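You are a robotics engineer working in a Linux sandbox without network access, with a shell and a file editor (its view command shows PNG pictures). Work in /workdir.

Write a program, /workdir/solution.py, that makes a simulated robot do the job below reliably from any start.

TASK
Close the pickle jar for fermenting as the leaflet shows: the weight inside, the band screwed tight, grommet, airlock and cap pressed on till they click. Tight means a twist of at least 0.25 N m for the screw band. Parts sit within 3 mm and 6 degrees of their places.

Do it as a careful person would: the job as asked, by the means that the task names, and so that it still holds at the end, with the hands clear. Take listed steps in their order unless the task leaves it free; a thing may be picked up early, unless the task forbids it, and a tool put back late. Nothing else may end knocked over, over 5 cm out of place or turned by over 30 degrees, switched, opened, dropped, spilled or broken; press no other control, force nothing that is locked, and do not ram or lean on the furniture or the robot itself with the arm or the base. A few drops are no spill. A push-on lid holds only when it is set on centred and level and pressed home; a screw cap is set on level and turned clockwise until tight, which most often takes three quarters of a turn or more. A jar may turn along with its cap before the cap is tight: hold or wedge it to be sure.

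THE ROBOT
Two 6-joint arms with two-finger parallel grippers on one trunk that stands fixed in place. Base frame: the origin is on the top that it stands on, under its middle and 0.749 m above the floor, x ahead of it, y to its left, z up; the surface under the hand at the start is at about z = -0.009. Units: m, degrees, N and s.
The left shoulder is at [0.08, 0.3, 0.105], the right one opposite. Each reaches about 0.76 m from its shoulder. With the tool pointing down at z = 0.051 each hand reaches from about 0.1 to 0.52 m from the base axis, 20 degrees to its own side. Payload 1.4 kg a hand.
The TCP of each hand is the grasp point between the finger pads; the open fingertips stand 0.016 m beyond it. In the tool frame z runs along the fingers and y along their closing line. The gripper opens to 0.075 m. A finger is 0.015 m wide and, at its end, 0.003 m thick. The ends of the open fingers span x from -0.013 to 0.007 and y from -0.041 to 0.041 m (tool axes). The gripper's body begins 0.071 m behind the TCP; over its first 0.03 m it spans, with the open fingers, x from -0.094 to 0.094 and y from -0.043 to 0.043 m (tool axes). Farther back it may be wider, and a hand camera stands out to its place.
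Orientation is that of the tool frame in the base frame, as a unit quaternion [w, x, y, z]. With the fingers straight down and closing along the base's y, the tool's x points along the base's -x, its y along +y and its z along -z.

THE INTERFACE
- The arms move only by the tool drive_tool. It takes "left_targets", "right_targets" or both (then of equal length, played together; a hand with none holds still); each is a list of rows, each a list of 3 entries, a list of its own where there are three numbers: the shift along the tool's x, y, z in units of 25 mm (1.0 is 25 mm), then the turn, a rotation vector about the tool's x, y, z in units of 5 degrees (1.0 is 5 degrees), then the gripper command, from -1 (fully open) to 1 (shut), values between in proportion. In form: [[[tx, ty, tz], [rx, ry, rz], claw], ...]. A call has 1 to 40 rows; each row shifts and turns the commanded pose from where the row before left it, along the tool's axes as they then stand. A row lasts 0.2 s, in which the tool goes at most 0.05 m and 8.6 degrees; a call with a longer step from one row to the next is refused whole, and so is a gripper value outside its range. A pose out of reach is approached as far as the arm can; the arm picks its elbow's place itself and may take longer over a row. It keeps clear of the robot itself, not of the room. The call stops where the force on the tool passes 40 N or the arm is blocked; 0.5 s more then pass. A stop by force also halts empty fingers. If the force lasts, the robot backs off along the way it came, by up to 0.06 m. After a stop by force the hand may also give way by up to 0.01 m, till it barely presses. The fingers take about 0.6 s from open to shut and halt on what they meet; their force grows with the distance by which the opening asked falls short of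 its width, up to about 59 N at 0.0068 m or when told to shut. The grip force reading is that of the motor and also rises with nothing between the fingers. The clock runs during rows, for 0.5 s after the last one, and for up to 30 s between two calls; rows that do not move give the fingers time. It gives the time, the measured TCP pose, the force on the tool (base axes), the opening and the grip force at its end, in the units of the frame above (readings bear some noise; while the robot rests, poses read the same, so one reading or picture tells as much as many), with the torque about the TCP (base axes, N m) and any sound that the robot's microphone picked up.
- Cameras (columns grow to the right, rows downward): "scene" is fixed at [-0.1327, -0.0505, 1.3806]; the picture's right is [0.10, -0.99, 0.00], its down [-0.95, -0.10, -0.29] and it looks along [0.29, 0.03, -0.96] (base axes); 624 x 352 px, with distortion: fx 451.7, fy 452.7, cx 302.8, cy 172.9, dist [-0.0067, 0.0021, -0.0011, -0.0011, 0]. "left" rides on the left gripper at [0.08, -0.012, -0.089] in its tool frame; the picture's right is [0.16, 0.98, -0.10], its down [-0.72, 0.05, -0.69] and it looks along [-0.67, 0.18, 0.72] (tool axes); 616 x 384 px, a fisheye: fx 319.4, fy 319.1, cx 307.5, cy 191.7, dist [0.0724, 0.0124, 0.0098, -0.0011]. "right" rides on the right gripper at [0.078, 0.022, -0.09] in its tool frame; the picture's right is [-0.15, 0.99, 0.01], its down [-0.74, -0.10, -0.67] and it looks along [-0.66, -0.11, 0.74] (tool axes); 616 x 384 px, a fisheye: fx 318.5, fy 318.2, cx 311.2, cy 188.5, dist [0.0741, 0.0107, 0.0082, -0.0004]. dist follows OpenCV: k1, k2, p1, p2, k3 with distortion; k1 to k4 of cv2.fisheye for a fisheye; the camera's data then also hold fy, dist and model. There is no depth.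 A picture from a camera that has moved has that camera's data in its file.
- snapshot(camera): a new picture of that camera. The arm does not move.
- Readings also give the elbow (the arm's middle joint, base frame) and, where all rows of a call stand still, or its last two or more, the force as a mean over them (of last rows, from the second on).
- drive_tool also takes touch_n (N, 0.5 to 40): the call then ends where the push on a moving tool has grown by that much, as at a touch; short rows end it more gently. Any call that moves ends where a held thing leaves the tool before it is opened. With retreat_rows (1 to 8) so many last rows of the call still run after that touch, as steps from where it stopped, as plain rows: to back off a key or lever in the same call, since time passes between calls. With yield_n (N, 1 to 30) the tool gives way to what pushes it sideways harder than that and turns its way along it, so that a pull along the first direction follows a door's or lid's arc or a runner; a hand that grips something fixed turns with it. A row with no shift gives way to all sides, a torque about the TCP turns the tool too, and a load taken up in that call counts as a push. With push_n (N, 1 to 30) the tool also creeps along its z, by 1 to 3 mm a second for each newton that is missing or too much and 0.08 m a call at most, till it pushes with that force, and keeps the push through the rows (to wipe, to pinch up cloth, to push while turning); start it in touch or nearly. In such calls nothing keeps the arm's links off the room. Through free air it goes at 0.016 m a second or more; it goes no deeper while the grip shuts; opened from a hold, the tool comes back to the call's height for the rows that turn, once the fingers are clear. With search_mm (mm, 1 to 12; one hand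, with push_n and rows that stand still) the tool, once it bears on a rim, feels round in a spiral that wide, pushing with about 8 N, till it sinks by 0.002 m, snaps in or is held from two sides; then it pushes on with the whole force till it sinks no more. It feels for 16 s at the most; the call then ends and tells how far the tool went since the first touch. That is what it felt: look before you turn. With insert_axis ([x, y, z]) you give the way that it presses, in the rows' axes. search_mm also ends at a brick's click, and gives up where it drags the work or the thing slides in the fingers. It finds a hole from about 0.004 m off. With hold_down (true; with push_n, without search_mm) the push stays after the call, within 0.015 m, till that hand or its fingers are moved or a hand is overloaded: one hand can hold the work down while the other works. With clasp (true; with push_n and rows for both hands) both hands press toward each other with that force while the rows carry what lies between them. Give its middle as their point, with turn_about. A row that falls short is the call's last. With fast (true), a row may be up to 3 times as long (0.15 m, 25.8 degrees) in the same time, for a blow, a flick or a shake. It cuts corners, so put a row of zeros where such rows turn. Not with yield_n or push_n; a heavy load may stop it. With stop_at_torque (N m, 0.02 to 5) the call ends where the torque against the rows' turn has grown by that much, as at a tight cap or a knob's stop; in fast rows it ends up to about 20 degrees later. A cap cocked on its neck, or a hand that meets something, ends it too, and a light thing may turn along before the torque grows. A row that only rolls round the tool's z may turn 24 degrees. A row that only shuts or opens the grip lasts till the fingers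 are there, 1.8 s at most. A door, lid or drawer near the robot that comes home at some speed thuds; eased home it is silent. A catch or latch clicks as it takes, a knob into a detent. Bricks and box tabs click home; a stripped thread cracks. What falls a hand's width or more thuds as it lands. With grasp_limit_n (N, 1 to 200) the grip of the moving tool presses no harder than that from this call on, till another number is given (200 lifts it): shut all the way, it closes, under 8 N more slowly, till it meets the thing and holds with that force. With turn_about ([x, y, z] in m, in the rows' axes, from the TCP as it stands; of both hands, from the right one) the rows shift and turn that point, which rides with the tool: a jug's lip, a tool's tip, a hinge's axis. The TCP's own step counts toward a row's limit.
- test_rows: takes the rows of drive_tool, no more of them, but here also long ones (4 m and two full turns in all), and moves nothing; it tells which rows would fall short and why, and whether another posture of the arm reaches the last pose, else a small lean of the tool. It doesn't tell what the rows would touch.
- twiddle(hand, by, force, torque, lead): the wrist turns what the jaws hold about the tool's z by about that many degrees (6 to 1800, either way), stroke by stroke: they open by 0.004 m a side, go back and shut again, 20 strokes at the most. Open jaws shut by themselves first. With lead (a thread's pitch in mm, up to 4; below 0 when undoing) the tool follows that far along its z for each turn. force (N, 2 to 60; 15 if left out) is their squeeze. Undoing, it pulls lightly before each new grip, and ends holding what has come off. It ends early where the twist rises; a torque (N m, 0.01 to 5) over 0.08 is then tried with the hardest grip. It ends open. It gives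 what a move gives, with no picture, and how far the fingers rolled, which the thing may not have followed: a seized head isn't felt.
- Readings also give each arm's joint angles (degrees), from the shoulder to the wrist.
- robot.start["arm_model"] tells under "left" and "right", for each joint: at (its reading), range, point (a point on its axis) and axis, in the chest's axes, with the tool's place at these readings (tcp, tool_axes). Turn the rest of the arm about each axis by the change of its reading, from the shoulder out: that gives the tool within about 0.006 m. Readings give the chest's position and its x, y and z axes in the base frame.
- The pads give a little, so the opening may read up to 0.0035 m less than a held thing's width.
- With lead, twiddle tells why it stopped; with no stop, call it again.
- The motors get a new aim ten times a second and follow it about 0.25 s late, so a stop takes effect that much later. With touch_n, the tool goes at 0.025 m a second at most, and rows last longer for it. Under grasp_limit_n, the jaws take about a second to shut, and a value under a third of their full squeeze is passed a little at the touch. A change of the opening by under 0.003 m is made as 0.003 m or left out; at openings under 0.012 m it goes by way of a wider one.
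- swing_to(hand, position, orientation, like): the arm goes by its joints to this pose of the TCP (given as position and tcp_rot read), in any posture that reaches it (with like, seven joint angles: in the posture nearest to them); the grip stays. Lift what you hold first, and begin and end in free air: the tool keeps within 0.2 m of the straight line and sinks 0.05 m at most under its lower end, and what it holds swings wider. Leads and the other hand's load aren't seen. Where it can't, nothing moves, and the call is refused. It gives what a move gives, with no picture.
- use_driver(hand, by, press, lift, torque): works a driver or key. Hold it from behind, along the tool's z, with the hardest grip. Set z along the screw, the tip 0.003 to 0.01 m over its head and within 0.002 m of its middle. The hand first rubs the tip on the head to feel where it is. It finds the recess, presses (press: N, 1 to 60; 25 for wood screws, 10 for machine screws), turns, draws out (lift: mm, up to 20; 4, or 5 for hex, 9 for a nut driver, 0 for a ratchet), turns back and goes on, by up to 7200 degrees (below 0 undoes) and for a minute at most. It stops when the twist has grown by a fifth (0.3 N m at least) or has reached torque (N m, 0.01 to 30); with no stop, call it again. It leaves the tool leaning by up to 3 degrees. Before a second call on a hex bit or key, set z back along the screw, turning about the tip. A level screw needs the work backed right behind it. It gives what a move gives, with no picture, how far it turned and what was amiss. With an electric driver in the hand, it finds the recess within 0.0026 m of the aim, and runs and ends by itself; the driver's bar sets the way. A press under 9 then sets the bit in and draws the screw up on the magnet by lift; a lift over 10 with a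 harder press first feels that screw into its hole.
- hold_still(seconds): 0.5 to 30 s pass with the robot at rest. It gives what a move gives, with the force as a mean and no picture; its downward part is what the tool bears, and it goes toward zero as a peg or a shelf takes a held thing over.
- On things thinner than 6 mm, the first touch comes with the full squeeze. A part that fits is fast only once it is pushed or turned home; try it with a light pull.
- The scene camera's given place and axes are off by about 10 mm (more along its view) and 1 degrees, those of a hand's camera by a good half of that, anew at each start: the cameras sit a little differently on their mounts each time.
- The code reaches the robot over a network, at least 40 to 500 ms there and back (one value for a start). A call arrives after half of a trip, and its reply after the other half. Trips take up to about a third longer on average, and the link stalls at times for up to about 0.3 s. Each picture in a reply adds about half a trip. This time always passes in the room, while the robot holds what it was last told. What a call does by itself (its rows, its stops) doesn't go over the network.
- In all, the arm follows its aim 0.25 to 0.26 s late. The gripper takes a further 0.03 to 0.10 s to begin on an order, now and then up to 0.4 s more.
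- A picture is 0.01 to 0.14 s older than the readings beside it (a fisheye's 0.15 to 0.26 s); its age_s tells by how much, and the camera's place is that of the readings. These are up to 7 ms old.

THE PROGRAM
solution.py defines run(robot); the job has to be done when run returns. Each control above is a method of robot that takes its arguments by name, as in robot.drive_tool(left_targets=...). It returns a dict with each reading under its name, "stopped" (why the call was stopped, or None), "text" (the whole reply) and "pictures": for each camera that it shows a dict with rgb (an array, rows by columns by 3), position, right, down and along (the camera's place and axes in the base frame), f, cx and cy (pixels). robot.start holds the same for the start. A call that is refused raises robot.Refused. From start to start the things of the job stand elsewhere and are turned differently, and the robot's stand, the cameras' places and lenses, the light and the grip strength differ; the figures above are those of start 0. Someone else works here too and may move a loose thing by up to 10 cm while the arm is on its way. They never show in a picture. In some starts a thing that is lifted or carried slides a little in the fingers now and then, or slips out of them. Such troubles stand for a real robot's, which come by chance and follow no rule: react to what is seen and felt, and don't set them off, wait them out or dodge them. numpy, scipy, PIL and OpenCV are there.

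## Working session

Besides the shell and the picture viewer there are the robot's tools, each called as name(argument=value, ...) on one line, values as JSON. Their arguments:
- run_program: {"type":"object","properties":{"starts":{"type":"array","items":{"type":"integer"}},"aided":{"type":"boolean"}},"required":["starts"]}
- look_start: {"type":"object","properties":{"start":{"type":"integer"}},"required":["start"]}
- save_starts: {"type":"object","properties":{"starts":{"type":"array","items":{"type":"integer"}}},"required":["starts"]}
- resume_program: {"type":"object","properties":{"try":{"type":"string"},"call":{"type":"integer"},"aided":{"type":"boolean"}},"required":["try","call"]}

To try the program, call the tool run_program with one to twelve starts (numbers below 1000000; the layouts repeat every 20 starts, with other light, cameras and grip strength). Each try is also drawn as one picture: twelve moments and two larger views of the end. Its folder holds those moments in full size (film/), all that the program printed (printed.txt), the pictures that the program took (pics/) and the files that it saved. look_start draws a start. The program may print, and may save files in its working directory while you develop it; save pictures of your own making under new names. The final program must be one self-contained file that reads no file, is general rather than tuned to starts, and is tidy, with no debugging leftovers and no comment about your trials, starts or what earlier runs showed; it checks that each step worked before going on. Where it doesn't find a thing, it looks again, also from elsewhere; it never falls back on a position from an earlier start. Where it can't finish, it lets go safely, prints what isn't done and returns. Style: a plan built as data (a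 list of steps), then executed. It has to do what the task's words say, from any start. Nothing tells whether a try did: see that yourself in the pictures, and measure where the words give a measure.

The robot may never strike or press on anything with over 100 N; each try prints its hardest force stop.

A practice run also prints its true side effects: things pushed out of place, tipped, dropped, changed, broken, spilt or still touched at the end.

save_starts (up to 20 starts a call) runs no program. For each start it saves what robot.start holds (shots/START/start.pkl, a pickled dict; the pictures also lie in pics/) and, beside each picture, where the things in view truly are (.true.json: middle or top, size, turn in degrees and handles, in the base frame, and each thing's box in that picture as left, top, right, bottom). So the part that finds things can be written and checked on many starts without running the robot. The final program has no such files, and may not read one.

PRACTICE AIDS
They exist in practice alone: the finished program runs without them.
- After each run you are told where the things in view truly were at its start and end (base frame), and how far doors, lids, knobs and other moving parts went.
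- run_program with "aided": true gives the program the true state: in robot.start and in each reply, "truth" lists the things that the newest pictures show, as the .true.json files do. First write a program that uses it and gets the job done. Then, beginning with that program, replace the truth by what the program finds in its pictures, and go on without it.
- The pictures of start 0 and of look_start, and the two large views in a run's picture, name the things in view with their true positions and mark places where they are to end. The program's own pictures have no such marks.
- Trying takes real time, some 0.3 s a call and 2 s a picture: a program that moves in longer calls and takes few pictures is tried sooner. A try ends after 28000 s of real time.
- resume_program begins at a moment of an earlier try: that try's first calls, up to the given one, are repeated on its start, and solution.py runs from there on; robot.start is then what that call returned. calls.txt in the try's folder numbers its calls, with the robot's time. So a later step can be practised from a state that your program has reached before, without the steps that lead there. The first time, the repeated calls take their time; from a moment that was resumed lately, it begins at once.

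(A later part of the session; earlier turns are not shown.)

```bash
cd /workdir && cat src/s5* src/s6*
```

```text
# ---------------------------------------------------------------- moving an arm

class Setback(Exception):
    """An attempt went wrong in a way that another attempt may put right."""


def stepped(a, b, count):
    return [a + (b - a) * (i + 1) / count for i in range(count)]


class Arm:
    """One arm. The poses that it is given are true ones; its model turns them into commands."""
    WRIST_GIVE = np.array([0, 0, 0, 0.1, 0.1, 0])  # radians for each newton metre

    def __init__(self, robot, side):
        self.robot, self.side, self.sign = robot, side, 1 if side == 'left' else -1
        self.note(robot.start)
        linkage = Linkage(robot.start['arm_model'][side], np.array(robot.start['chest position']))
        self.model = ArmModel(linkage, self.reading, View(robot.start['pictures'][side]), self.width)
        self.aim, self.trim, self.adrift, self.opening = self.reading, np.zeros(6), True, FULL_OPENING
        self.load = self.hold = None
        self.clicked = False

    def note(self, reply):
        axes = Rotation.from_quat(np.roll(reply[f'{self.side}_tcp_rot'], -1)).as_matrix()
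        self.reading = Pose(np.array(reply[f'{self.side}_position']), axes)
        self.force = np.array(reply.get(f'{self.side}_mean force', reply[f'{self.side}_force']))
        self.moment = np.array(reply[f'{self.side}_moment'])
        self.width = reply[f'{self.side}_gripper_width']

    @property
    def joints(self):
        return self.model.linkage.joints(self.reading.place, self.reading.axes)

    @property
    def tool(self):
        return self.model.true(self.reading)

    @property
    def held(self):
        """Where the part in the hand is."""
        return self.tool.carrying(self.hold)

    def slack(self, pose):
        return self.model.linkage.slack(self.model.joints(pose))

    def height_over(self, target):
        return (self.tool.place - target.place)[2]

    def bearing_to(self, point):
        return bearing(point - self.model.linkage.base)

    def look(self):
        return self.model.view(self.robot.snapshot(camera=self.side)['pictures'][self.side], self.width)

    def spheres(self, joints, opening):
        """Middles and radii of spheres that cover the hand, its load and the arm, in that order."""
        hand = [(*point, 0.029) for point in grid([-0.072, -0.040, -0.005], spread(0.072, 0.036), [-0.09])]
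        hand += [(*self.model.mount.place, 0.026), (0.03, 0, -0.13, 0.02), (-0.044, 0, -0.125, 0.04)]
        for near, far in zip(FINGER_SECTIONS, FINGER_SECTIONS[1:]):
            for front, _, _, back in stepped(far, near, 4):
                radius = back[1] / 2
                hand += [(x, side * (opening / 2 + radius), front[2] - 1.5 * MM, radius)
                         for side in (1, -1) for x in np.linspace(front[0] + radius, back[0] - radius, 3)]
        if self.load:
            hand += [(*point, 0) for point in self.hold.to_world(self.load.shape.hull[::2])]
        hand, tool, chain = np.array(hand), self.model.pose(joints), self.model.skeleton(joints)
        shares = np.array([3, 2.5, 2, 1.8, 1.6, 1.4, 1.2, 1, 0.8, 0.6, 0.4])
        links = np.maximum(0, 1 - abs(shares[:, None] - np.arange(4))) @ chain
        middles = tool.place[..., None, :] + hand[:, :3] @ np.swapaxes(tool.axes, -1, -2)
        return np.concatenate([middles, links], -2), np.r_[hand[:, 3], [0.045] * len(shares)]

    def own_room(self, joints, middles, radii):
        """The least gap between the hand's spheres and the arm's own base and upper arm."""
        middles, radii = middles[:, radii < 0.045], radii[radii < 0.045]
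        chain = self.model.skeleton(joints)[:, :, None]
        gaps = []
        for a, b, radius in ((self.model.linkage.base, chain[:, 0], 0.06), (chain[:, 0], chain[:, 1], 0.05)):
            share = np.clip(dot(middles - a, b - a) / dot(b - a, b - a), 0, 1)
            gaps.append(norm(middles - a - along(share, b - a)) - radius - radii)
        return np.min(gaps, (0, 2))

    def within_reach(self, pose):
        """A pose, pitched up about the foot of the load as far as the arm needs in order to reach it."""
        centre = pose.to_world(self.hold.place) if self.load else pose.place
        pitched = pose.turned(about(heading(self.model.joints(pose)[0] - np.pi / 2), np.arange(60) * DEG), centre)
        return pitched[np.argmax(self.slack(pitched) > DEG)]

    def posture(self, degrees):
        return np.radians(degrees) * [self.sign, 1, 1, 1, self.sign, self.sign]

    def raised(self, joints, height, reach):
        """A posture like the given one, with the tool at least that high and at most that far out."""
        tool = self.model.pose(joints)
        out = (tool.place - self.model.linkage.base) * FLAT
        shift = max(0, height - tool.place[2]) * UP - max(0, norm(out) - reach) * heading(joints[0])
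        tool = self.within_reach(tool.shifted(shift))
        return self.model.joints(tool) if shift.any() and self.slack(tool) > 0 else joints

    def path(self, postures):
        """Joint angles, one set for each row, that lead through the postures."""
        rows = []
        for a, b in zip(postures, postures[1:]):
            places, axes = self.model.linkage.pose(np.array([a] + stepped(a, b, 10)))
            turns = norm(turn_vector(np.swapaxes(axes[:-1], 1, 2) @ axes[1:]))
            count = 10 * max(norm(np.diff(places, axis=0)).max() / 0.025, turns.max() / (7 * DEG))
            rows += stepped(a, b, int(count + 0.99))
        return np.array(rows or postures[-1:])

    def drive(self, aims, **options):
        """Commands a series of poses as they are read. Returns why it stopped early, if it did."""
        claw = 1 - 2 * min(self.opening / FULL_OPENING, 1)
        for first in range(0, len(aims), 40):
            chunk = aims[first:first + 40]
            steps = [after.seen_from(before) for before, after in zip([self.aim] + chunk, chunk)]
            rows = [[(step.place / 0.025).tolist(), (turn_vector(step.axes) / (5 * DEG)).tolist(), claw]
                    for step in steps]
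            try:
                reply = self.robot.drive_tool(**{f'{self.side}_targets': rows}, **options)
            except self.robot.Refused as refusal:
                raise Setback(f'a move was refused: {refusal}') from refusal
            self.note(reply)
            self.aim = chunk[-1]
            heard = str(reply.get('heard'))
            self.clicked = (self.clicked or 'snap' in heard) and 'pop' not in heard
            stop = reply['stopped'] or next((key for key in reply if 'out of reach' in key), None)
            if stop:
                self.aim, self.trim, self.adrift = self.reading, np.zeros(6), True
                if 'left the tool' in stop:
                    raise Setback('a part slipped out of the fingers')
                return stop
        return None

    def command(self, target, push=0.0):
        """The aim for a true pose, allowing for how the wrist gives under a downward push."""
        joints = self.model.joints(target)
        levers = (self.model.pose(joints + 1e-4 * np.eye(6)).place - self.model.pose(joints).place)[:, 2] / 1e-4
        joints = np.clip(joints + self.trim - push * levers * self.WRIST_GIVE, *self.model.linkage.limits.T)
        return Pose(*self.model.linkage.pose(joints))

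    def line_to(self, aim, pace):
        step = aim.seen_from(self.aim)
        whole = np.r_[step.place, turn_vector(step.axes)]
        count = 1 + int(max(norm(whole[:3]) / pace, norm(whole[3:]) / (5 * DEG)))
        return [self.aim.carrying(Pose(way[:3], turn(way[3:]))) for way in stepped(0, whole, count)]

    def move(self, target, pace=0.012, push=0.0, **options):
        """Goes straight to a pose, by at most pace in each row."""
        target = self.within_reach(target)
        if self.slack(target) < -2 * DEG:
            raise Setback('a pose is out of reach')
        aims = self.line_to(self.command(target, push), pace)
        return self.drive(aims + aims[-1:] * 2, **options)

    def settle(self, target, tolerance=0.6 * MM, pace=0.012):
        """Goes to a pose in free air and takes out what the soft joints fall short by."""
        target = self.within_reach(target)
        for _ in range(4):
            stop = self.move(target, pace)
            miss = self.tool.seen_from(target)
            if stop or norm(miss.place) > (0.003 if norm(self.force) > 13 else 0.018):
                raise Setback('the hand met something on its way')
            if norm(miss.place) < tolerance and norm(turn_vector(miss.axes)) < 1.5 * DEG:
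                return
            self.trim += 0.8 * (self.model.joints(target) - self.joints)

    def lower(self, target, force, beyond):
        """Goes down to a pose, or a little beyond it, till a force or a click ends that. Returns the height left."""
        height, push, friction, self.clicked = self.height_over(target), 0.0, None, False
        while push < force and not self.clicked and self.height_over(target) > -beyond:
            height -= 2 * MM if friction is None or height < 0.012 or push > 3 else 4 * MM
            aim = target.shifted(height * UP)
            if self.move(aim, push=push) or height < -0.05:
                break
            friction = min(self.force[2], 4.0) if friction is None else friction
            push = max(0.0, self.force[2] - friction)
            if push < 3:
                centred = self.tool.shifted((aim.place - self.tool.place) * FLAT)
                self.trim += 0.6 * (self.model.joints(centred) - self.joints)
        return self.height_over(target)

    def ease_off(self, target):
        """Rises over a pose till the hand no longer pushes down, and returns where it then is."""
        for _ in range(5):
            rest = target.shifted(self.height_over(target) * UP)
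            self.move(rest)
            if self.force[2] < 4:
                break
        return rest

    def follow(self, path):
        """Goes along a path of joint angles through free air."""
        if self.adrift:
            self.aim, self.adrift = self.reading, False
            quaternion = np.roll(Rotation.from_matrix(self.aim.axes).as_quat(), 1)
            with suppress(self.robot.Refused):
                self.robot.swing_to(hand=self.side, position=self.aim.place.tolist(), orientation=quaternion.tolist())
        self.trim = np.zeros(6)
        aims = Pose(*self.model.linkage.pose(path))
        if self.drive(self.line_to(aims[0], 0.04) + [aims[i] for i in [*range(1, len(path)), -1, -1]]):
            raise Setback('the arm was stopped on its way')

    def set_fingers(self, opening, force=None):
        self.opening = opening
        self.drive([self.aim] * 2, **({'grasp_limit_n': force} if force else {}))


# ---------------------------------------------------------------- planning and looking

# Joint angles of the left arm in degrees; the right arm mirrors them.
PARKED = (45, 114, -78, -1, 0, 0)
SURVEY = [(28, 106, -85, 0, -42, -83), (-15, 106, -85, 0, -42, -83), (-15, 110, -87, -7, 0, 0),
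          (-52, 112, -88, -2, 0, 0), (-62, 106, -85, 0, 42, 83)]
YAWS = np.arange(-180, 180, 7.5) * DEG
BERTH = 0.02  # what the robot wants kept free between its arms


class Workcell:
    """Both arms and the scene camera, with the moves and looks that every skill is made of."""

    def __init__(self, robot):
        self.robot, self.scene_camera, self.world = robot, FixedCamera(), None
        self.arms = [Arm(robot, 'left'), Arm(robot, 'right')]

    def other(self, arm):
        return self.arms[arm is self.arms[0]]

    def look(self, arm=None):
        """A view from an arm's camera, or from the scene camera."""
        view = arm.look() if arm else View(self.robot.snapshot(camera='scene')['pictures']['scene'], self.scene_camera)
        view.arms = [body for each in self.arms
                     for body in each.model.bodies(each.joints, each.width)[:2 if each is arm else None]]
        return view

    def room(self, arm, joints, opening=None, ignore=(), low=False, alone=False):
        """The least gap that an arm leaves at each of several postures; if alone, once the other arm is parked."""
        middles, radii = arm.spheres(joints, max(arm.width, arm.opening) if opening is None else opening)
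        other = self.other(arm)
        others, other_radii = other.spheres(other.posture(PARKED) if alone else other.joints, other.width)
        between = [((cdist(points, others) - other_radii).min(1) - radii).min() - BERTH for points in middles]
        return np.min([self.world.room(middles, radii, ignore, low), arm.own_room(joints, middles, radii), between], 0)

    def route(self, arm, goal):
        """The lowest path of joint angles to a goal that keeps clear of everything, or None."""
        ends = np.array([arm.joints, goal])
        if not self.world:
            return arm.path(ends)
        wanted, best, best_room = min(0.015, self.room(arm, ends).min() - MM), None, -np.inf
        lowest = arm.model.pose(ends).place[:, 2].min()
        for height, reach in [(-1, 1), *product(np.arange(lowest + 0.02, 0.37, 0.025), (1, 0.26, 0.2))]:
            raised = [arm.raised(joints, height, 1) for joints in ends]
            drawn_in = [arm.raised(joints, height, reach) for joints in ends]
            path = arm.path([ends[0], raised[0], *drawn_in, raised[1], ends[1]])
            room = self.room(arm, path).min()
            if room > wanted:
                return path
            if room > best_room:
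                best, best_room = path, room
        return best if best_room > min(3 * MM, wanted - 2 * MM) else None

    def travel(self, arm, goal):
        """Moves an arm to a posture, parking the other one first if it is in the way."""
        if self.world and self.room(arm, goal[None]) < min(0.012, self.room(arm, goal[None], alone=True)):
            self.park(self.other(arm))
        path = self.route(arm, goal)
        if path is None:
            self.park(self.other(arm))
            path = self.route(arm, goal)
        if path is None:
            raise Setback('there is no free way for the arm')
        arm.follow(path)

    def park(self, arm):
        goal = arm.posture(PARKED)
        if abs(goal - arm.joints).max() > 5 * DEG:
            path = self.route(arm, goal)
            if path is None:
                raise Setback('there is no free way to park the arm')
            arm.follow(path)

    def best_posture(self, arm, tools, costs, rate):
        """The index and the cost of the best of an array of tool poses; rate gives more costs for those in reach."""
        joints = arm.model.joints(tools)
        slack = arm.model.linkage.slack(joints)
        costs = costs + abs(joints[:, 4]) + 0.7 * abs(joints[:, 5]) + 3 * np.maximum(0, 8 * DEG - slack)
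        usable = np.flatnonzero((slack > 2 * DEG) & np.isfinite(costs))
        if not len(usable):
            return 0, np.inf
        costs = costs[usable] + rate(tools[usable], joints[usable])
        return usable[costs.argmin()], costs.min()

    def watch(self, arm, point, beside=None):
        """Aims an empty hand's camera at a point between its open fingers, across the view of the other hand."""
        yaws, pitches, distances = grid(YAWS[::2], np.arange(-5, 40, 8) * DEG, np.arange(0.19, 0.36, 0.03)).T
        axes, eye = hand_axes(yaws, pitches), arm.model.mount.place
        rays = apply(axes, unit(0.03 * UP - eye))
        tools = Pose(point - along(distances, rays) - apply(axes, eye), axes)
        other = self.other(arm)
        costs = 20 * distances
        if beside:
            costs += 4 * dot(rays, unit(point - other.model.camera_on(other.tool).place)) ** 2
        others, radii = other.spheres(other.joints, other.width)

        def rate(poses, joints):
            lines = point + along(np.arange(0.04, 0.18, 0.02)[:, None], unit(poses.place + apply(poses.axes, eye) - point))
            hidden = (cdist(lines.reshape(-1, 3), others) - radii).reshape(len(lines), len(joints), -1).min((0, 2))
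            hidden = np.minimum(hidden, self.world.room(np.swapaxes(lines[1:], 0, 1), 0))
            cramped = self.room(arm, joints, FULL_OPENING) < 0.014
            return np.where(cramped, np.inf, 150 * np.maximum(0, 0.02 - hidden) + 0.2 * abs(joints - arm.joints).sum(1))

        index, cost = self.best_posture(arm, tools, costs, rate)
        if np.isfinite(cost):
            arm.opening = FULL_OPENING
            self.travel(arm, arm.model.joints(tools[index]))
        return np.isfinite(cost)

    def survey(self, _):
        """Looks over the table from many places, calibrates the arms and finds the parts."""
        for arm in self.arms:
            arm.opening = 0.0
            arm.follow(arm.path([arm.joints, arm.raised(arm.joints, 0.2, 1), arm.raised(arm.joints, 0.27, 0.22),
                                 arm.posture(PARKED)]))
        views = [self.look()]
        for arm in self.arms:
            for posture in SURVEY:
                self.travel(arm, arm.posture(posture))
                views.append(self.look(arm))
            self.park(arm)
        self.world = World(views)
        for part in PARTS:
            self.world.note(part, self.world.search(views, part))

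    def find(self, part):
        """Looks for a part, first from where the cameras are and then from elsewhere."""
        self.world.poses.pop(part, None)
        views = [self.look(arm) for arm in (None, *self.arms)]
        if self.world.note(part, self.world.search(views, part), 1.5):
            return
        for arm in self.arms:
            if not arm.load:
                arm.opening = 0.0
                for posture in SURVEY:
                    with suppress(Setback):
                        self.travel(arm, arm.posture(posture))
                        views.append(self.look(arm))
                self.park(arm)
                if self.world.note(part, self.world.search(views, part), 1.5):
                    return
        if not self.world.note(part, self.world.search(views, part)):
            raise Setback(f'the {part.name} is nowhere to be seen')
```

```bash
cd /workdir && cat src/s7*
```

```text
# ---------------------------------------------------------------- taking and setting down

class Handler(Workcell):
    """Picks parts up however they lie, and sets them down."""

    def __init__(self, robot):
        super().__init__(robot)
        self.failed_grips = []

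    def pitch_costs(self, arm, part, foot):
        """Pitches of the hand from a part's axis, and their costs, if its foot has to be held at a given place."""
        if foot is None:
            pitches = np.arange(-130, 170, 5) * DEG
            return pitches, 5 * abs(pitches - 10 * DEG)
        pitches = np.arange(10, 68 if part is AIRLOCK else 40, 2) * DEG
        axes = hand_axes(arm.bearing_to(foot), pitches)
        pitches = pitches[arm.slack(Pose(foot + part.grip.height * UP - apply(axes, PINCH), axes)) > 6 * DEG]
        return pitches, 8 * pitches

    def choose_grip(self, arm, part, foot, near=0.0):
        """The cost of the best grip on a part, and its tool pose. near is the cost of moving the joints."""
        pose, grip = self.world.poses[part], part.grip
        pitches, costs = self.pitch_costs(arm, part, foot)
        if not len(pitches):
            return np.inf, None
        axes = frame(pose.axis) @ hand_axes(*grid(YAWS, pitches).T)
        pinch = pose.at(grip.height)
        pinch[2] = max(pinch[2], pose.to_world(part.shape.hull)[:, 2].min() + 2 * MM + PINCH_HEIGHT)
        tools = Pose(pinch - apply(axes, PINCH + arm.sign * grip.offset * LEFT), axes)
        costs = np.where(tools.axis[:, 2] < -0.6, np.tile(costs, len(YAWS)), np.inf)
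        for failed in self.failed_grips:
            costs += 2 * (norm(tools.place - failed.place) < 0.03) * (abs(axes[..., 1] @ failed.axes[:, 1]) > 0.92)
        ignore = [part, JAR] if self.world.on_jar(pinch) else [part]

        def rate(poses, joints):
            backed = arm.model.joints(poses.shifted(-0.025 * poses.axis))
            room = np.minimum(*(self.room(arm, each, grip.opening, ignore, low=True, alone=True)
                                for each in (joints, backed)))
            strain = 300 * np.maximum(0, 0.012 - room) + near * abs(joints - arm.joints).sum(1)
            return np.where(room < 1.5 * MM, np.inf, strain)

        index, cost = self.best_posture(arm, tools, costs, rate)
        return cost + 4 * abs(norm((pose.place - arm.model.linkage.base) * FLAT) - 0.3), tools[index]

    def examine(self, arm, part):
        """Looks at a part from close by and notes how it lies. Tells whether it stands level on the ground."""
        world, view = self.world, self.look(arm)
        known = world.poses.pop(part)
        guesses = world.ways_to_rest(part, known.at(part.shape.middle)) + [known]
        pose = world.match([view], part, guesses, 0.014, 0.7)
        if not world.note(part, pose):
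            raise Setback(f'the {part.name} is not where it was')
        middle = pose.at(part.shape.middle)
        level = world.ways_to_rest(part, middle * FLAT)[0]
        if angle_between(pose.axis, UP) > 5 * DEG or abs(level.place - pose.place)[2] > 6 * MM:
            return False
        world.poses[part] = Pose(middle - part.shape.middle * UP, np.eye(3), doubt=depth_doubt(view, part.shape, middle))
        self.weigh_height(part, level.place[2], 1.5 * MM)
        return True

    def weigh_height(self, part, height, doubt):
        """Corrects where a picture showed a part to be by what else is known of the height of its foot."""
        pose = self.world.poses[part]
        pose.place = blend([(pose.place, pose.doubt), (pose.place * FLAT + height * UP, scatter(UP, doubt, 0.1))])

    def take(self, part, foot=None):
        """Picks a part up so that its foot can be held at a given place. Returns the arm, or None if neither can."""
        world, grip = self.world, part.grip
        offers = {arm: self.choose_grip(arm, part, foot) for arm in self.arms}
        arm = min(offers, key=lambda each: offers[each][0])
        cost, tool = offers[arm]
        for _ in range(3):
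            if not np.isfinite(cost):
                return None
            self.park(self.other(arm))
            arm.opening = grip.opening
            self.failed_grips.append(tool)
            self.travel(arm, arm.model.joints(arm.within_reach(tool.shifted(-0.045 * tool.axis))))
            self.failed_grips.pop()
            level = self.examine(arm, part)
            planned, (cost, tool) = tool, self.choose_grip(arm, part, foot, near=2)
            if np.isfinite(cost) and norm(turn_vector(tool.seen_from(planned).axes)) < 20 * DEG:
                break
        else:
            raise Setback(f'the pictures do not agree on how the {part.name} lies')
        self.failed_grips.append(tool)
        arm.settle(tool.shifted(-0.008 * tool.axis), 1.5 * MM)
        if level and grip.tip < 0.01:
            tool = self.feel_ground(arm, part, tool)
        arm.settle(tool, MM, pace=4 * MM)
        hold = world.poses.pop(part).seen_from(arm.tool)
        hold = Pose(hold.place, frame(hold.axis))
        arm.set_fingers(0.0, grip.force)
        if not 0.5 * grip.width < arm.width < grip.width + 0.01:
            raise Setback(f'the fingers did not close on the {part.name}')
        arm.load, arm.hold = part, hold.shifted((arm.sign * grip.offset - hold.at(grip.tip)[1]) * LEFT)
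        arm.move(tool.shifted(0.014 * UP), pace=5 * MM)
        if part is not JAR:
            arm.move(tool.shifted(0.03 * UP))
        self.failed_grips.pop()
        self.check_hold(arm, self.look(arm), lengthwise=0.5 * MM, across=3 * MM)
        return arm

    def feel_ground(self, arm, part, tool):
        """Touches the ground beside a part with the open fingers, and corrects the part's place and the grip by that."""
        pose = self.world.poses[part]
        error, before = arm.lower(tool.shifted(-part.grip.tip * UP), 4, 5 * MM), pose.place
        if error > 5 * MM:
            raise Setback(f'the fingers did not come down beside the {part.name}')
        if error > -5 * MM:
            self.weigh_height(part, before[2] + error, 0.2 * MM)
        return tool.shifted(pose.place - before)

    def check_hold(self, arm, view, lengthwise=1.5 * MM, across=0.6 * MM):
        """Sees how the part sits between the fingers, given how far it may have slid along and across its axis."""
        part, tool, held = arm.load, arm.tool, arm.held
        swings = turn(grid(spread(12, 12) if part.grip.offset else [0], spread(16, 4), [0]) * DEG)
        guesses = [held] + [tool.carrying(arm.hold.turned(each, PINCH)) for each in swings]
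        tip = part.grip.tip
        seen = sight(view, part.shape, guesses, 6 * MM, part.grip.play, tip)
        if seen.support > part.proof:
            place = blend([(seen.at(tip), seen.doubt[:3, :3]), (held.at(tip), scatter(held.axis, lengthwise, across))])
            arm.hold = seen.shifted(place - seen.at(tip)).seen_from(tool)

    def let_go(self, arm, target):
        """Eases off any push, opens the fingers and lifts the hand. Notes where the part was left."""
        part, rest = arm.load, arm.ease_off(target)
        self.world.poses[part], arm.load = arm.held, None
        arm.set_fingers(part.grip.width + 0.009)
        arm.move(rest.shifted(0.016 * UP), pace=6 * MM)
        arm.move(rest.shifted(0.016 * UP - 0.03 * rest.axis))

    def holding_at(self, arm, pose):
        """The tool pose, facing away from the arm's base, that holds its load at a pose."""
        tool = Pose(pose.place, frame(pose.axis)).carrying(upright(np.zeros(3)).seen_from(arm.hold))
        yaw = arm.bearing_to(pose.place) + np.pi / 2 - bearing(tool.axes[:, 1])
        return tool.turned(about(pose.axis, yaw), pose.place)

    def spot_costs(self, part, spots, arms):
        """How bad places are for standing a part: crowded, on the board's edge or out of the arms' best reach."""
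        world = self.world
        spots = spots * FLAT + along(world.ground(spots), UP)
        room = world.room(spots[:, None] + along([0.04, 0.11], UP), np.array([0, 0.04]), [part], low=True)
        reach = np.max([abs(norm(spots - arm.model.linkage.base) - 0.35) for arm in arms], 0)
        return (reach + 0.8 * np.maximum(0, part.shape.radius + 0.065 - room) + (room < part.shape.radius + 0.022)
                + (abs(world.beyond_board(spots)) < part.shape.radius + 8 * MM))

    def free_spot(self, part, arms):
        spots = grid(np.arange(0.15, 0.45, 0.01), spread(0.3, 0.01), [0])
        spot = spots[self.spot_costs(part, spots, arms).argmin()]
        return spot + self.world.ground(spot) * UP

    def set_down(self, arm):
        """Stands the held part on a free spot, as nearly upright as the hand can hold it; the airlock is laid down."""
        part, offers = arm.load, []
        spot = self.free_spot(part, self.arms if part is JAR else [arm])
        level = self.holding_at(arm, upright(spot))
        for tipping in about(heading(arm.bearing_to(spot) + np.pi / 2), np.arange(-90, 180, 3) * DEG):
            rest = self.world.resting(part.shape, spot, tipping @ UP)
            target = level.turned(tipping, spot).shifted(rest.place - spot)
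            joints = arm.model.joints(target)[None]
            if arm.slack(target) > 3 * DEG and self.room(arm, joints, arm.width, low=True, alone=True) > 2 * MM:
                offers.append((abs(angle_between(rest.axis, UP) - (part is AIRLOCK) * np.pi / 2), target))
        if not offers:
            raise Setback(f'there is no way to set the {part.name} down')
        target = min(offers, key=lambda offer: offer[0])[1]
        self.travel(arm, arm.model.joints(arm.within_reach(target.shifted(0.014 * UP))))
        arm.settle(target.shifted(8 * MM * UP), 2 * MM)
        arm.lower(target, 10 if part is JAR else 3, 6 * MM)
        self.let_go(arm, target)

    def rearrange(self, part):
        """Moves a part that cannot be gripped well as it lies, or else a neighbour that is in the way."""
        poses = self.world.poses
        gaps = {each: norm((pose.place - poses[part].place) * FLAT) - each.shape.height for each, pose in poses.items()
                if each not in (part, AIRLOCK)}
        for each in [part] + sorted(gaps, key=gaps.get)[:2]:
            arm = self.take(each)
            if arm:
                return self.set_down(arm)
        del poses[part]
        raise Setback(f'there is no way to grip the {part.name}')

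    def fetch(self, part, foot):
        """Gets a part into a hand, in a grip in which its foot can be brought to a place. Returns the arm."""
        for arm in self.arms:
            if arm.load is part and arm.slack(self.holding_at(arm, upright(foot))) > 2 * DEG:
                return arm
            if arm.load:
                self.set_down(arm)
        if part not in self.world.poses:
            self.find(part)
        for _ in range(3):
            arm = self.take(part, foot)
            if arm:
                return arm
            self.rearrange(part)
        raise Setback(f'there is no good grip on the {part.name}')
```

```bash
cd /workdir && cat src/s8*; cat dev/debug.py; cat dev/lg.sh
```

```text
# ---------------------------------------------------------------- the skills of the job

THREAD_LEAD = 3.8 * MM / (2 * np.pi)
TIGHT = 0.33  # newton metres: the twist that is asked for, and a margin for the wrist's friction
PRESS = 30  # newtons
TAPS = [(0, 0), (1, 0), (-1, 0), (0, 1), (0, -1), (2, 0), (-2, 0), (1, 1), (-1, -1), (1, -1), (-1, 1)]


class Job(Handler):
    """The steps of closing the jar. Each one ends by checking its result, and raises a Setback if that is wrong."""

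    def station_jar(self, _=None, leeway=0.04):
        """Sees to it that the jar stands level and clear of other things, where both arms can work on it."""
        if JAR not in self.world.poses:
            self.find(JAR)
        jar, spot = self.world.poses[JAR], self.free_spot(JAR, self.arms)
        here, there = self.spot_costs(JAR, np.array([jar.place, spot]), self.arms)
        if here > there + leeway or angle_between(jar.axis, UP) > 4 * DEG:
            self.set_down(self.fetch(JAR, spot + 0.03 * UP))
        self.place_jar(self.world.poses[JAR].at(JAR.shape.middle))

    def place_jar(self, point):
        """Notes that the jar stands on the ground under a point."""
        self.world.poses[JAR] = upright(point * FLAT + self.world.ground(point) * UP)

    def sight_seat(self, arm, watcher, reach):
        """Where a hand's camera shows the jar's top to be, as measured from the held part, and how sure that is."""
        part, shape, jar = arm.load, self.world.seat_shape(), self.world.poses[JAR]
        view = self.look(watcher).without(*hand_bodies(arm.tool, arm.width))
        if watcher is arm:
            self.check_hold(arm, view)
        seat = sight(view.without(arm.held.to_world(part.shape.hull)), shape, [jar], reach, 0.3 * DEG, shape.height)
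        top, shown = seat.at(shape.height), seat.support > (0.25 if RING in self.world.fitted else JAR.proof)
        if watcher is arm and not shown:
            del self.world.poses[JAR]
            raise Setback('the jar is not where it was')
        if watcher is arm:
            return [(top, seat.doubt[:3, :3] + scatter(unit(top - view.eye), 1.5 * MM))]
        held = sight(view, part.shape, [arm.held.shifted(top - jar.at(shape.height))], 5 * MM, 2 * part.grip.play, 0.0)
        if shown and held.support > part.proof:
            return [(top + arm.held.place - held.place, (seat.doubt + held.doubt)[:3, :3])]
        return []

    def over_seat(self, arm, height):
        return self.holding_at(arm, upright(self.world.poses[JAR].at(arm.load.seat + height)))

    def present(self, step):
        """Fetches a step's part and holds it level and centred just over its seat. Returns the arm."""
        part, world = step.part, self.world
        if JAR not in world.poses:
            self.station_jar(leeway=0.12)
        arm = self.fetch(part, world.poses[JAR].at(part.seat + step.entry + 6 * MM))
        self.travel(arm, arm.model.joints(arm.within_reach(self.over_seat(arm, step.entry + 0.025))))
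        self.place_jar(blend(self.sight_seat(arm, arm, 0.015)))
        sightings = [(world.poses[JAR].at(world.seat_shape().height), scatter(UP, 1.5 * MM, 2 * MM))]
        arm.move(self.over_seat(arm, step.entry + 0.012))
        watched = self.watch(self.other(arm), world.poses[JAR].at(part.seat + step.entry), beside=arm)
        for _ in range(3):
            arm.settle(self.over_seat(arm, step.entry + 7 * MM), MM)
            for watcher in [arm, self.other(arm)][:1 + watched]:
                sightings += self.sight_seat(arm, watcher, 7 * MM)
            self.place_jar(blend(sightings))
            if norm((arm.held.place - world.poses[JAR].place) * FLAT) < 1.5 * MM:
                break
        return arm

    def inspect(self, part):
        """Tells by both hands' cameras whether a part sits in its place on the jar, and notes where it is."""
        world, jar = self.world, self.world.poses[JAR]
        layer, below = Turned.stacked([(part.shape, part.seat)]), world.seat_shape()
        sections = layer.sections + below.sections
        layer, below = (Turned(sections, shape.rims, shape.walls) for shape in (layer, below))
        middle, gaps, tilts = layer.middle, [], []
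        for arm in sorted(self.arms, key=lambda each: norm(each.tool.place - jar.at(layer.height))):
            if self.watch(arm, jar.at(layer.height)):
                view = self.look(arm)
                seen = sight(view, layer, [jar], 6 * MM, 3 * DEG, middle)
                seat = fit([view], below, upright(seen.at(middle) - middle * UP), 2 * MM, 0.4 * DEG, pivot=middle)
                if seen.support > part.proof:
                    gaps.append((seen.at(middle) - seat.at(middle), (seen.doubt + seat.doubt)[:3, :3]))
                    tilts.append((np.cross(UP, seen.axis), seen.doubt[3:, 3:]))
        if not gaps:
            return False
        seated = upright(jar.at(part.seat))
        world.poses[part] = seated.turned(turn(blend(tilts)), jar.at(middle)).shifted(blend(gaps))
        return norm(blend(gaps)) < 3 * MM and norm(blend(tilts)) < 5 * DEG

    def accept(self, part):
        self.world.poses.pop(part, None)
        self.world.fitted.append(part)

    def seek(self, arm, step, doubtful=False):
        """Lowers the held part into its seat; where it bears on the rim, tries again a little to the side.

        If doubtful, only a rim that was felt counts, and not its expected height. Returns the pose that was aimed for.
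        """
        centred, rim, heights = self.over_seat(arm, step.release), step.entry - step.release, {}

        def tap(offset):
            target = centred.shifted(about(UP, arm.bearing_to(centred.place)) @ [*offset, 0] * MM)
            clear = max([rim, *heights.values()]) + 3 * MM
            if heights:
                arm.move(arm.tool.shifted((clear - arm.height_over(target)) * UP))
            arm.settle(target.shifted(clear * UP), 0.5 * MM)
            heights[offset] = arm.lower(target, 5, MM)
            return target

        for offset in TAPS:
            target = tap(offset)
            sunk = max([-np.inf if doubtful else rim, *heights.values()]) - 2.5 * MM
            if not arm.clicked and heights[offset] >= sunk > min(heights.values()):
                offset = min(heights, key=heights.get)
                target = tap(offset)
            if arm.clicked or heights[offset] < sunk:
                return target
        if doubtful:
            return self.seek(arm, step)
        raise Setback(f'the {step.part.name} does not go in')

    def lay_in(self, step):
        part, world = step.part, self.world
        if not (part in world.poses and world.on_jar(world.poses[part].place) and self.inspect(part)):
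            arm = self.present(step)
            self.let_go(arm, self.seek(arm, step))
            if not self.inspect(part):
                raise Setback(f'the {part.name} does not sit in its place')
        self.accept(part)

    def press_in(self, step):
        part, arm = step.part, self.present(step)
        for doubtful in (False, True):
            target = self.seek(arm, step, doubtful)
            if arm.clicked or angle_between(target.axis, -UP) > 42 * DEG:
                break
            arm.set_fingers(0.0, 50)
            arm.lower(target, PRESS, 0.016)
            if arm.clicked:
                break
            arm.ease_off(target)
        self.let_go(arm, target)
        if not arm.clicked and part is not AIRLOCK:
            self.push_home(arm, part, target)
        if not arm.clicked:
            raise Setback(f'the {part.name} did not click')
        self.inspect(part)
        self.accept(part)

    def push_home(self, arm, part, target):
        """Presses with the fingertips on the top of a part that was let go at a pose."""
        top = target.shifted(self.world.poses[part].at(part.shape.height) - target.to_world(FINGERTIP))
        arm.move(top.shifted(0.016 * UP))
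        arm.set_fingers(0.45 * part.grip.width)
        arm.settle(top.shifted(8 * MM * UP), MM)
        arm.lower(top, PRESS, 0.018)
        arm.move(arm.ease_off(top).shifted(0.025 * UP))

    def screw_on(self, step):
        arm = self.present(step)
        grip = self.seek(arm, step)
        self.park(self.other(arm))
        self.twist(arm, grip, -20 * DEG, 6)
        tight, strokes = False, 0
        while not tight and strokes < 14:
            grip, sweep = self.regrip_band(arm, grip, -1)
            strokes += 1
            if self.twist(arm, grip, sweep + 10 * DEG, 22, stop_at_torque=TIGHT) or arm.moment[2] > 0.7 * TIGHT:
                self.twist(arm, arm.ease_off(self.as_turned(arm, grip)), -10 * DEG, 27)
                tight = arm.moment[2] > TIGHT
        self.let_go(arm, self.as_turned(arm, grip))
        self.place_jar(self.world.poses[BAND].place)
        if tight and self.inspect(BAND):
            return self.accept(BAND)
        self.park(self.other(arm))
        self.travel(arm, arm.model.joints(arm.within_reach(grip.shifted(0.03 * UP))))
        for _ in range(min(strokes, 7) + 1):
            grip, sweep = self.regrip_band(arm, grip, 1)
            self.twist(arm, grip, sweep, 27 if tight else 8)
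            tight = False
        self.let_go(arm, self.as_turned(arm, grip))
        raise Setback('the band did not screw down tight and level')

    def as_turned(self, arm, grip):
        """A grip on the band, turned about the band's axis as far as the hand has got."""
        angle = bearing(arm.tool.axes[:, 1]) - bearing(grip.axes[:, 1])
        return grip.turned(about(UP, angle), grip.to_world(PINCH))

    def regrip_band(self, arm, grip, sense):
        """Takes the band anew, for as long a turn as the arm can make in a sense. Returns that grip and turn."""
        if arm.load:
            arm.ease_off(self.as_turned(arm, grip))
            self.world.poses[BAND], arm.load = upright(arm.held.place), None
        arm.set_fingers(FULL_OPENING)
        view, felt = self.look(arm), self.world.poses[BAND]
        seen = sight(view, BAND.shape, [felt], 6 * MM, 2 * DEG, BAND.grip.height)
        if seen.support < BAND.proof:
            raise Setback('the band is not where it was')
        centre = blend([(seen.at(BAND.grip.height), seen.doubt[:3, :3]), (felt.at(BAND.grip.height), np.eye(3) * 2e-6)])
        yaws = sense * spread(60, 5) * DEG
        axes = hand_axes(arm.bearing_to(centre) + yaws, angle_between(grip.axis, -UP))
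        tools = Pose(centre - apply(axes, PINCH), axes)
        room = self.room(arm, arm.model.joints(tools), FULL_OPENING, [JAR, BAND])
        usable = (arm.slack(tools) > 4 * DEG) & (room > 5 * MM)
        stretch = max(np.split(np.arange(len(yaws)), np.flatnonzero(~usable)), key=len)[1:]
        if len(stretch) < 6:
            raise Setback('there is no room to turn the band')
        arm.settle(tools[stretch[0]], MM)
        arm.set_fingers(0.0, BAND.grip.force)
        del self.world.poses[BAND]
        arm.load, arm.hold = BAND, upright(centre - BAND.grip.height * UP).seen_from(tools[stretch[0]])
        return tools[stretch[0]], yaws[stretch[-1]] - yaws[stretch[0]]

    def twist(self, arm, grip, angle, push, **options):
        """Turns the held band, pressing the jar down so that it cannot turn along. Tells whether that was stopped."""
        depth, centre = 0.0, grip.to_world(PINCH)
        while arm.force[2] < push and depth < 0.03:
            depth += np.clip((push + 2 - arm.force[2]) / 3000, 1.5 * MM, 6 * MM)
            arm.move(grip.shifted(-depth * UP), push=min(push, 2000 * depth))
        aims = [arm.command(grip.turned(about(UP, each), centre).shifted((THREAD_LEAD * each - depth) * UP), push)
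                for each in stepped(0, angle, int(abs(angle) / (3 * DEG)) + 1)]
        return arm.drive(aims + aims[-1:] * 2, **options)

    def recover(self):
        """Draws both hands back from whatever they were doing, and notes where a lost part will have landed."""
        for arm in self.arms:
            if arm.load and arm.width < 0.4 * arm.load.grip.width:
                part, spot, arm.load = arm.load, arm.held.at(arm.load.shape.middle), None
                if self.world.on_jar(spot):
                    self.world.poses[part] = upright(self.world.poses[JAR].at(part.seat + 4 * MM))
            with suppress(Setback):
                if not arm.load and arm.opening < arm.width - 2 * MM:
                    arm.set_fingers(arm.width + 0.012)
                if self.world and self.room(arm, arm.joints[None]) < 0.01:
                    arm.move(arm.tool.shifted(0.035 * UP))

    def withdraw(self):
        """Sets down whatever is still held, and takes both hands clear."""
        for arm in self.arms * 2:
            try:
                if arm.load:
                    self.set_down(arm)
                self.park(arm)
            except Setback:
                self.recover()


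# ---------------------------------------------------------------- the plan

@dataclass(frozen=True)
class Step:
    """entry and release are heights over the part's seat: where it clears what it goes into, and where it is let go."""
    words: str
    skill: object
    part: Part = None
    entry: float = 0.0
    release: float = 0.0


ATTEMPTS = 5
PLAN = [
    Step('look over the table', Job.survey),
    Step('stand the jar where both hands reach it', Job.station_jar, JAR),
    Step('lay the weight into the jar', Job.lay_in, WEIGHT, entry=0.026),
    Step('lay the sealing ring on the rim', Job.lay_in, RING, entry=0.005, release=0.001),
    Step('lay the lid on the ring', Job.lay_in, LID, entry=0.006, release=0.001),
    Step('screw the band tight', Job.screw_on, BAND, entry=0.018, release=0.007),
    Step('press the grommet into the lid', Job.press_in, GROMMET, entry=0.006),
    Step('press the airlock into the grommet', Job.press_in, AIRLOCK, entry=0.013),
    Step('put the float into the airlock', Job.lay_in, FLOAT, entry=0.035, release=0.016),
    Step('press the cap on the airlock', Job.press_in, CAP, entry=0.009),
]


def carry_out(job, step):
    for _ in range(ATTEMPTS):
        try:
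            step.skill(job, step)
            return True
        except Setback as setback:
            print(f'Setback: {setback}.')
            job.recover()
    return False


def run(robot):
    job, steps = Job(robot), list(PLAN)
    while steps and carry_out(job, steps[0]):
        steps.pop(0)
    job.withdraw()
    print('Not done: ' + '; '.join(step.words for step in steps) if steps else 'The jar is closed.')


# ================= development instrumentation
import pickle as _pk, traceback as _tb, time as _tm, sys as _sys
_N = {'jar': 'pickle jar'}
class _D: log = []; rec = []; truth = {}; n = 0; crops = []; depth = 0; job = None; t = 0; last = {}
def _L(*a): _D.log.append(f'{_D.n:4d} ' + ' ' * _D.depth + ' '.join(str(x) for x in a))
def _f(v, k=1e3, d=1): return '(' + ' '.join(f'{x * k:.{d}f}' for x in np.ravel(v)) + ')'
def _rel(part):
    if part is None: return ""
    t, j = _D.truth.get(_N.get(part.name, part.name)), _D.truth.get('pickle jar')
    if not t or not j: return ''
    if part is JAR or norm(np.array(t['centre'][:2]) - j['centre'][:2]) > .04: return f"T{_f(t['centre'], d=0)} t{t['tilt']}"
    return f"T{_f(np.r_[np.array(t['centre'][:2]) - j['centre'][:2], t['centre'][2] - t['size'][2] / 2 - j['foot_top_z'][0] - part.seat], d=0)} t{t['tilt']}" + (f" y{t['yaw']:.0f}/{j['yaw']:.0f}" if part is BAND else '') + (f" JT{j['tilt']}" if j['tilt'] else '')
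class _Robot:
    def __init__(self, r):
        self.r, self.start, self.Refused = r, r.start, r.Refused; self.keep('start', {}, r.start)
    def keep(self, name, kw, res):
        _D.truth.update({t['name']: t for t in res.get('truth', [])}); _D.t = res.get('time_s', _D.t); _D.last = res
        _D.rec.append((name, kw, {k: ({c: {a: b for a, b in p.items() if a != 'rgb'} for c, p in v.items()} if k == 'pictures' else v) for k, v in res.items() if k != 'text'}))
    def __getattr__(self, name):
        def call(**kw):
            _D.n += 1
            if _D.n > _MAXCALLS: raise KeyboardInterrupt('call budget')
            try: res = getattr(self.r, name)(**kw)
            except self.Refused as e: _L('REFUSED', name, e); _D.rec.append((name, kw, str(e))); raise
            self.keep(name, kw, res)
            extra = {k: v for k, v in res.items() if not (k.startswith(('left_', 'right_', 'chest')) or 'allow' in k or 'so far' in k or k.startswith('stopped in') or k in ('text', 'truth', 'pictures', 'time_s', 'taken')) and v}
            if extra: _L('!', name, extra)
            return {k: v for k, v in res.items() if k != 'truth'}
        return call
def _crop(view, shape, pose, label, size=220):
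    P = shape.edges(view, pose)[0]
    if not len(P): return
    U = view.project(P); u = (U.max(0) + U.min(0)) / 2; k = size / (np.ptp(U, axis=0).max() + 24)
    M = np.array([[-k, 0, size / 2 + k * u[0]], [0, -k, size / 2 + k * u[1]]])
    im = cv2.warpAffine(view.image, M, (size, size), flags=cv2.INTER_CUBIC)
    im = (255 * (im / max(np.percentile(im, 99.5), 1)).clip(0, 1) ** 0.7).astype(np.uint8)
    for p, c in zip(U @ M[:, :2].T + M[:, 2], sample(view.clear, U)):
        if c > .5: cv2.circle(im, tuple((p * 16).astype(int)), 6, (0, 0, 255), -1, cv2.LINE_AA, 4)
    for col, w in (((0, 0, 0), 3), ((0, 255, 0), 1)): cv2.putText(im, f'{_D.n} {label} {pose.support:.2f}', (2, 12), 0, .42, col, w)
    _D.crops.append((_D.n, label, cv2.imencode('.jpg', im[..., ::-1])[1]))
def _safe(f, *a, **k):
    try: return f(*a, **k)
    except Exception as e: return f'DEBUG ERROR {e!r}'
def _wrap(owner, name, before=None, after=None):
    ns = globals()
    if not (name in ns if owner is None else hasattr(owner, name)): return
    f = ns[name] if owner is None else getattr(owner, name)
    def g(*a, **k):
        if before: _L(_safe(before, *a, **k))
        _D.depth += bool(before); caller = _sys._getframe(1).f_code.co_name
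        try: r = f(*a, **k)
        finally: _D.depth -= bool(before)
        _D.caller = caller
        if after:
            m = _safe(after, r, *a, **k)
            if m: _L(m)
        return r
    if owner is None: ns[name] = g
    else: setattr(owner, name, g)
def _tilt(p): return f'{angle_between(p.axis, UP) / DEG:.1f}'
def _drive(r, a, aims, **k):
    part = a.load or getattr(_D, 'part', None); mine = ''
    w = _D.job.world
    if a.load and w and JAR in w.poses and a.load is not JAR and norm((a.held.place - w.poses[JAR].place) * FLAT) < .04:
        mine = f'me{_f(a.held.at(part.shape.middle) - w.poses[JAR].at(part.seat + part.shape.middle))} t{_tilt(a.held)}'
    return f"{a.side[0]} n{len(aims)} {_f(a.tool.place, d=0)} e{_f(a.reading.place - a.aim.place)} F{_f(a.force, 1, 0)} Mz{a.moment[2]:.2f} w{a.width * 1e3:.1f} {mine} {_rel(part) if part else ''}"
_wrap(Arm, 'drive', None, _drive)
def _sight(r, view, shape, guesses, reach, tilt, pivot):
    side = [a.side[0] for a in _D.job.arms if a.model is view.source]
    _crop(view, shape, r, f'{_D.caller[:9]} {side[0] if side else "s"}')
    return f'sight {_D.caller} {side} r{shape.radius * 1e3:.0f} s{r.support:.2f} d{_f(r.at(pivot) - guesses[0].at(pivot))} ax{_f(r.axis[:2], 1 / DEG)} sd{_f(np.sqrt(np.diag(r.doubt)[:3]))}'
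_wrap(None, 'sight', None, _sight)
def _match(r, w, views, part, *a):
    if len(views) == 1: _crop(views[0], w.shape(part), r, 'match')
_wrap(World, 'match', None, _match)
_wrap(World, 'note', None, lambda r, w, part, pose, *a: f'note {part.name} {r} s{pose.support:.2f} {_f(pose.at(part.shape.middle), d=0)} t{_tilt(pose)} {_rel(part)}')
_wrap(Job, 'choose_grip', None, lambda r, j, arm, part, *a, **k: f'grip {arm.side} cost {r[0]:.1f} q{_f(arm.model.joints(r[1]), 1 / DEG, 0)} pitch {angle_between(r[1].axis, -j.world.poses[part].axis) / DEG:.0f}')
_wrap(Job, 'sight_seat', None, lambda r, j, arm, w, *a: f'SEAT {arm.load.name} {"own" if w is arm else "side"} ' + (f'mid{_f(arm.held.at(arm.load.shape.middle) - r[0][0] - (arm.load.seat + arm.load.shape.middle - j.world.seat_shape().height) * UP)}' if r else 'none') + f' t{_tilt(arm.held)} {_rel(arm.load)}')
_wrap(Job, 'check_hold', None, lambda r, j, arm, *a, **k: f'hold {arm.load.name} {_f(arm.hold.at(arm.load.grip.height) - PINCH)} ax{_f(arm.hold.axis[:2], 1 / DEG)}')
_wrap(Job, 'watch', None, lambda r, j, arm, point, **k: f'watch {arm.side} {r} q{_f(arm.joints, 1 / DEG, 0)} d{norm(arm.model.camera_on(arm.tool).place - point):.2f}')
_wrap(Arm, 'lower', lambda arm, t, *a, **k: f'lower {a}', lambda r, arm, *a, **k: f'LOWERED {r * 1e3:.1f} {_rel(arm.load)}')
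_wrap(None, 'blend', None, lambda r, e: f'blend {_f(r)} of ' + ' '.join(_f(v) for v, _ in e) if _D.caller == 'inspect' and norm(e[0][0]) > 0 else None)
for _n in ('take', 'find', 'let_go', 'set_down', 'present', 'twist', 'recover', 'push_home', 'rearrange'): _wrap(Job, _n, lambda *a, _n=_n, **k: _n)
_wrap(Job, 'inspect', lambda j, p: 'inspect', lambda r, j, p: f'INSPECT {p.name} {r} ' + (f'me{_f(j.world.poses[p].at(p.shape.middle) - j.world.poses[JAR].at(p.seat + p.shape.middle))} t{_tilt(j.world.poses[p])} ' if p in j.world.poses else '') + _rel(p))
_wrap(Job, 'weigh_height', None, lambda r, j, p, h, d: f'weigh {h * 1e3:.1f} -> {_f(j.world.poses[p].place)}')
def _step(job, step): _D.job = job; _D.part = step.part; return f'=== {step.words} t={_D.t}'
_wrap(None, 'carry_out', _step)
_wrap(Job, 'survey', lambda j, s: setattr(_D, 'job', j) or 'survey')
def _P(p): return p and (p.place, p.axes)
def _look(r, j, arm=None):
    w = j.world
    _D.looks.append(dict(n=_D.n, side=arm.side if arm else 'scene', cam=(r.eye, r.axes), caller=_D.caller, truth=dict(_D.truth), pic=len(_D.looks) + 1,
        arms={a.side: dict(reading=_P(a.reading), width=a.width, load=a.load and a.load.name, hold=_P(a.hold), errors=a.model.errors, cast=a.model.cast, mount=_P(a.model.mount)) for a in j.arms},
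        scene=(j.scene_camera.errors, j.scene_camera.cast),
        world=w and dict(board=_P(w.board), leaflet=_P(w.leaflet), poses={p.name: _P(x) for p, x in w.poses.items()}, fitted=[p.name for p in w.fitted])))
_D.looks = []
_wrap(Job, 'look', None, _look)
_print, _run = print, run
def print(*a): _L('PRINT', *a); _print(_D.n, *a)
_MAXCALLS = 1100
def run(robot):
    t0 = _tm.process_time()
    try: _run(_Robot(robot))
    except BaseException: _L(_tb.format_exc()[-600:]); _print(_tb.format_exc()[-300:])
    finally:
        _L('END', f't={_D.t} cpu={_tm.process_time() - t0:.0f}', *[f'{p.name.split()[-1][:4]}:{_rel(p)[1:]}' for p in PARTS])
        open('log.txt', 'w').write('\n'.join(_D.log)); _pk.dump(_D.rec, open('rec.pkl', 'wb')); _pk.dump(_D.looks, open('looks.pkl', 'wb')); _pk.dump(_D.crops, open('crops.pkl', 'wb'))
#!/bin/sh
# lg.sh run start from to [exclude-regex]
awk -v a=${3:-0} -v b=${4:-99999} '$1+0>=a && $1+0<=b || $1+0==0' /workdir/runs/$(printf %03d $1)_start$2/log.txt | grep -Ev "${5:-zzzz}" | sed 's/  */ /g' | cut -c1-170
```

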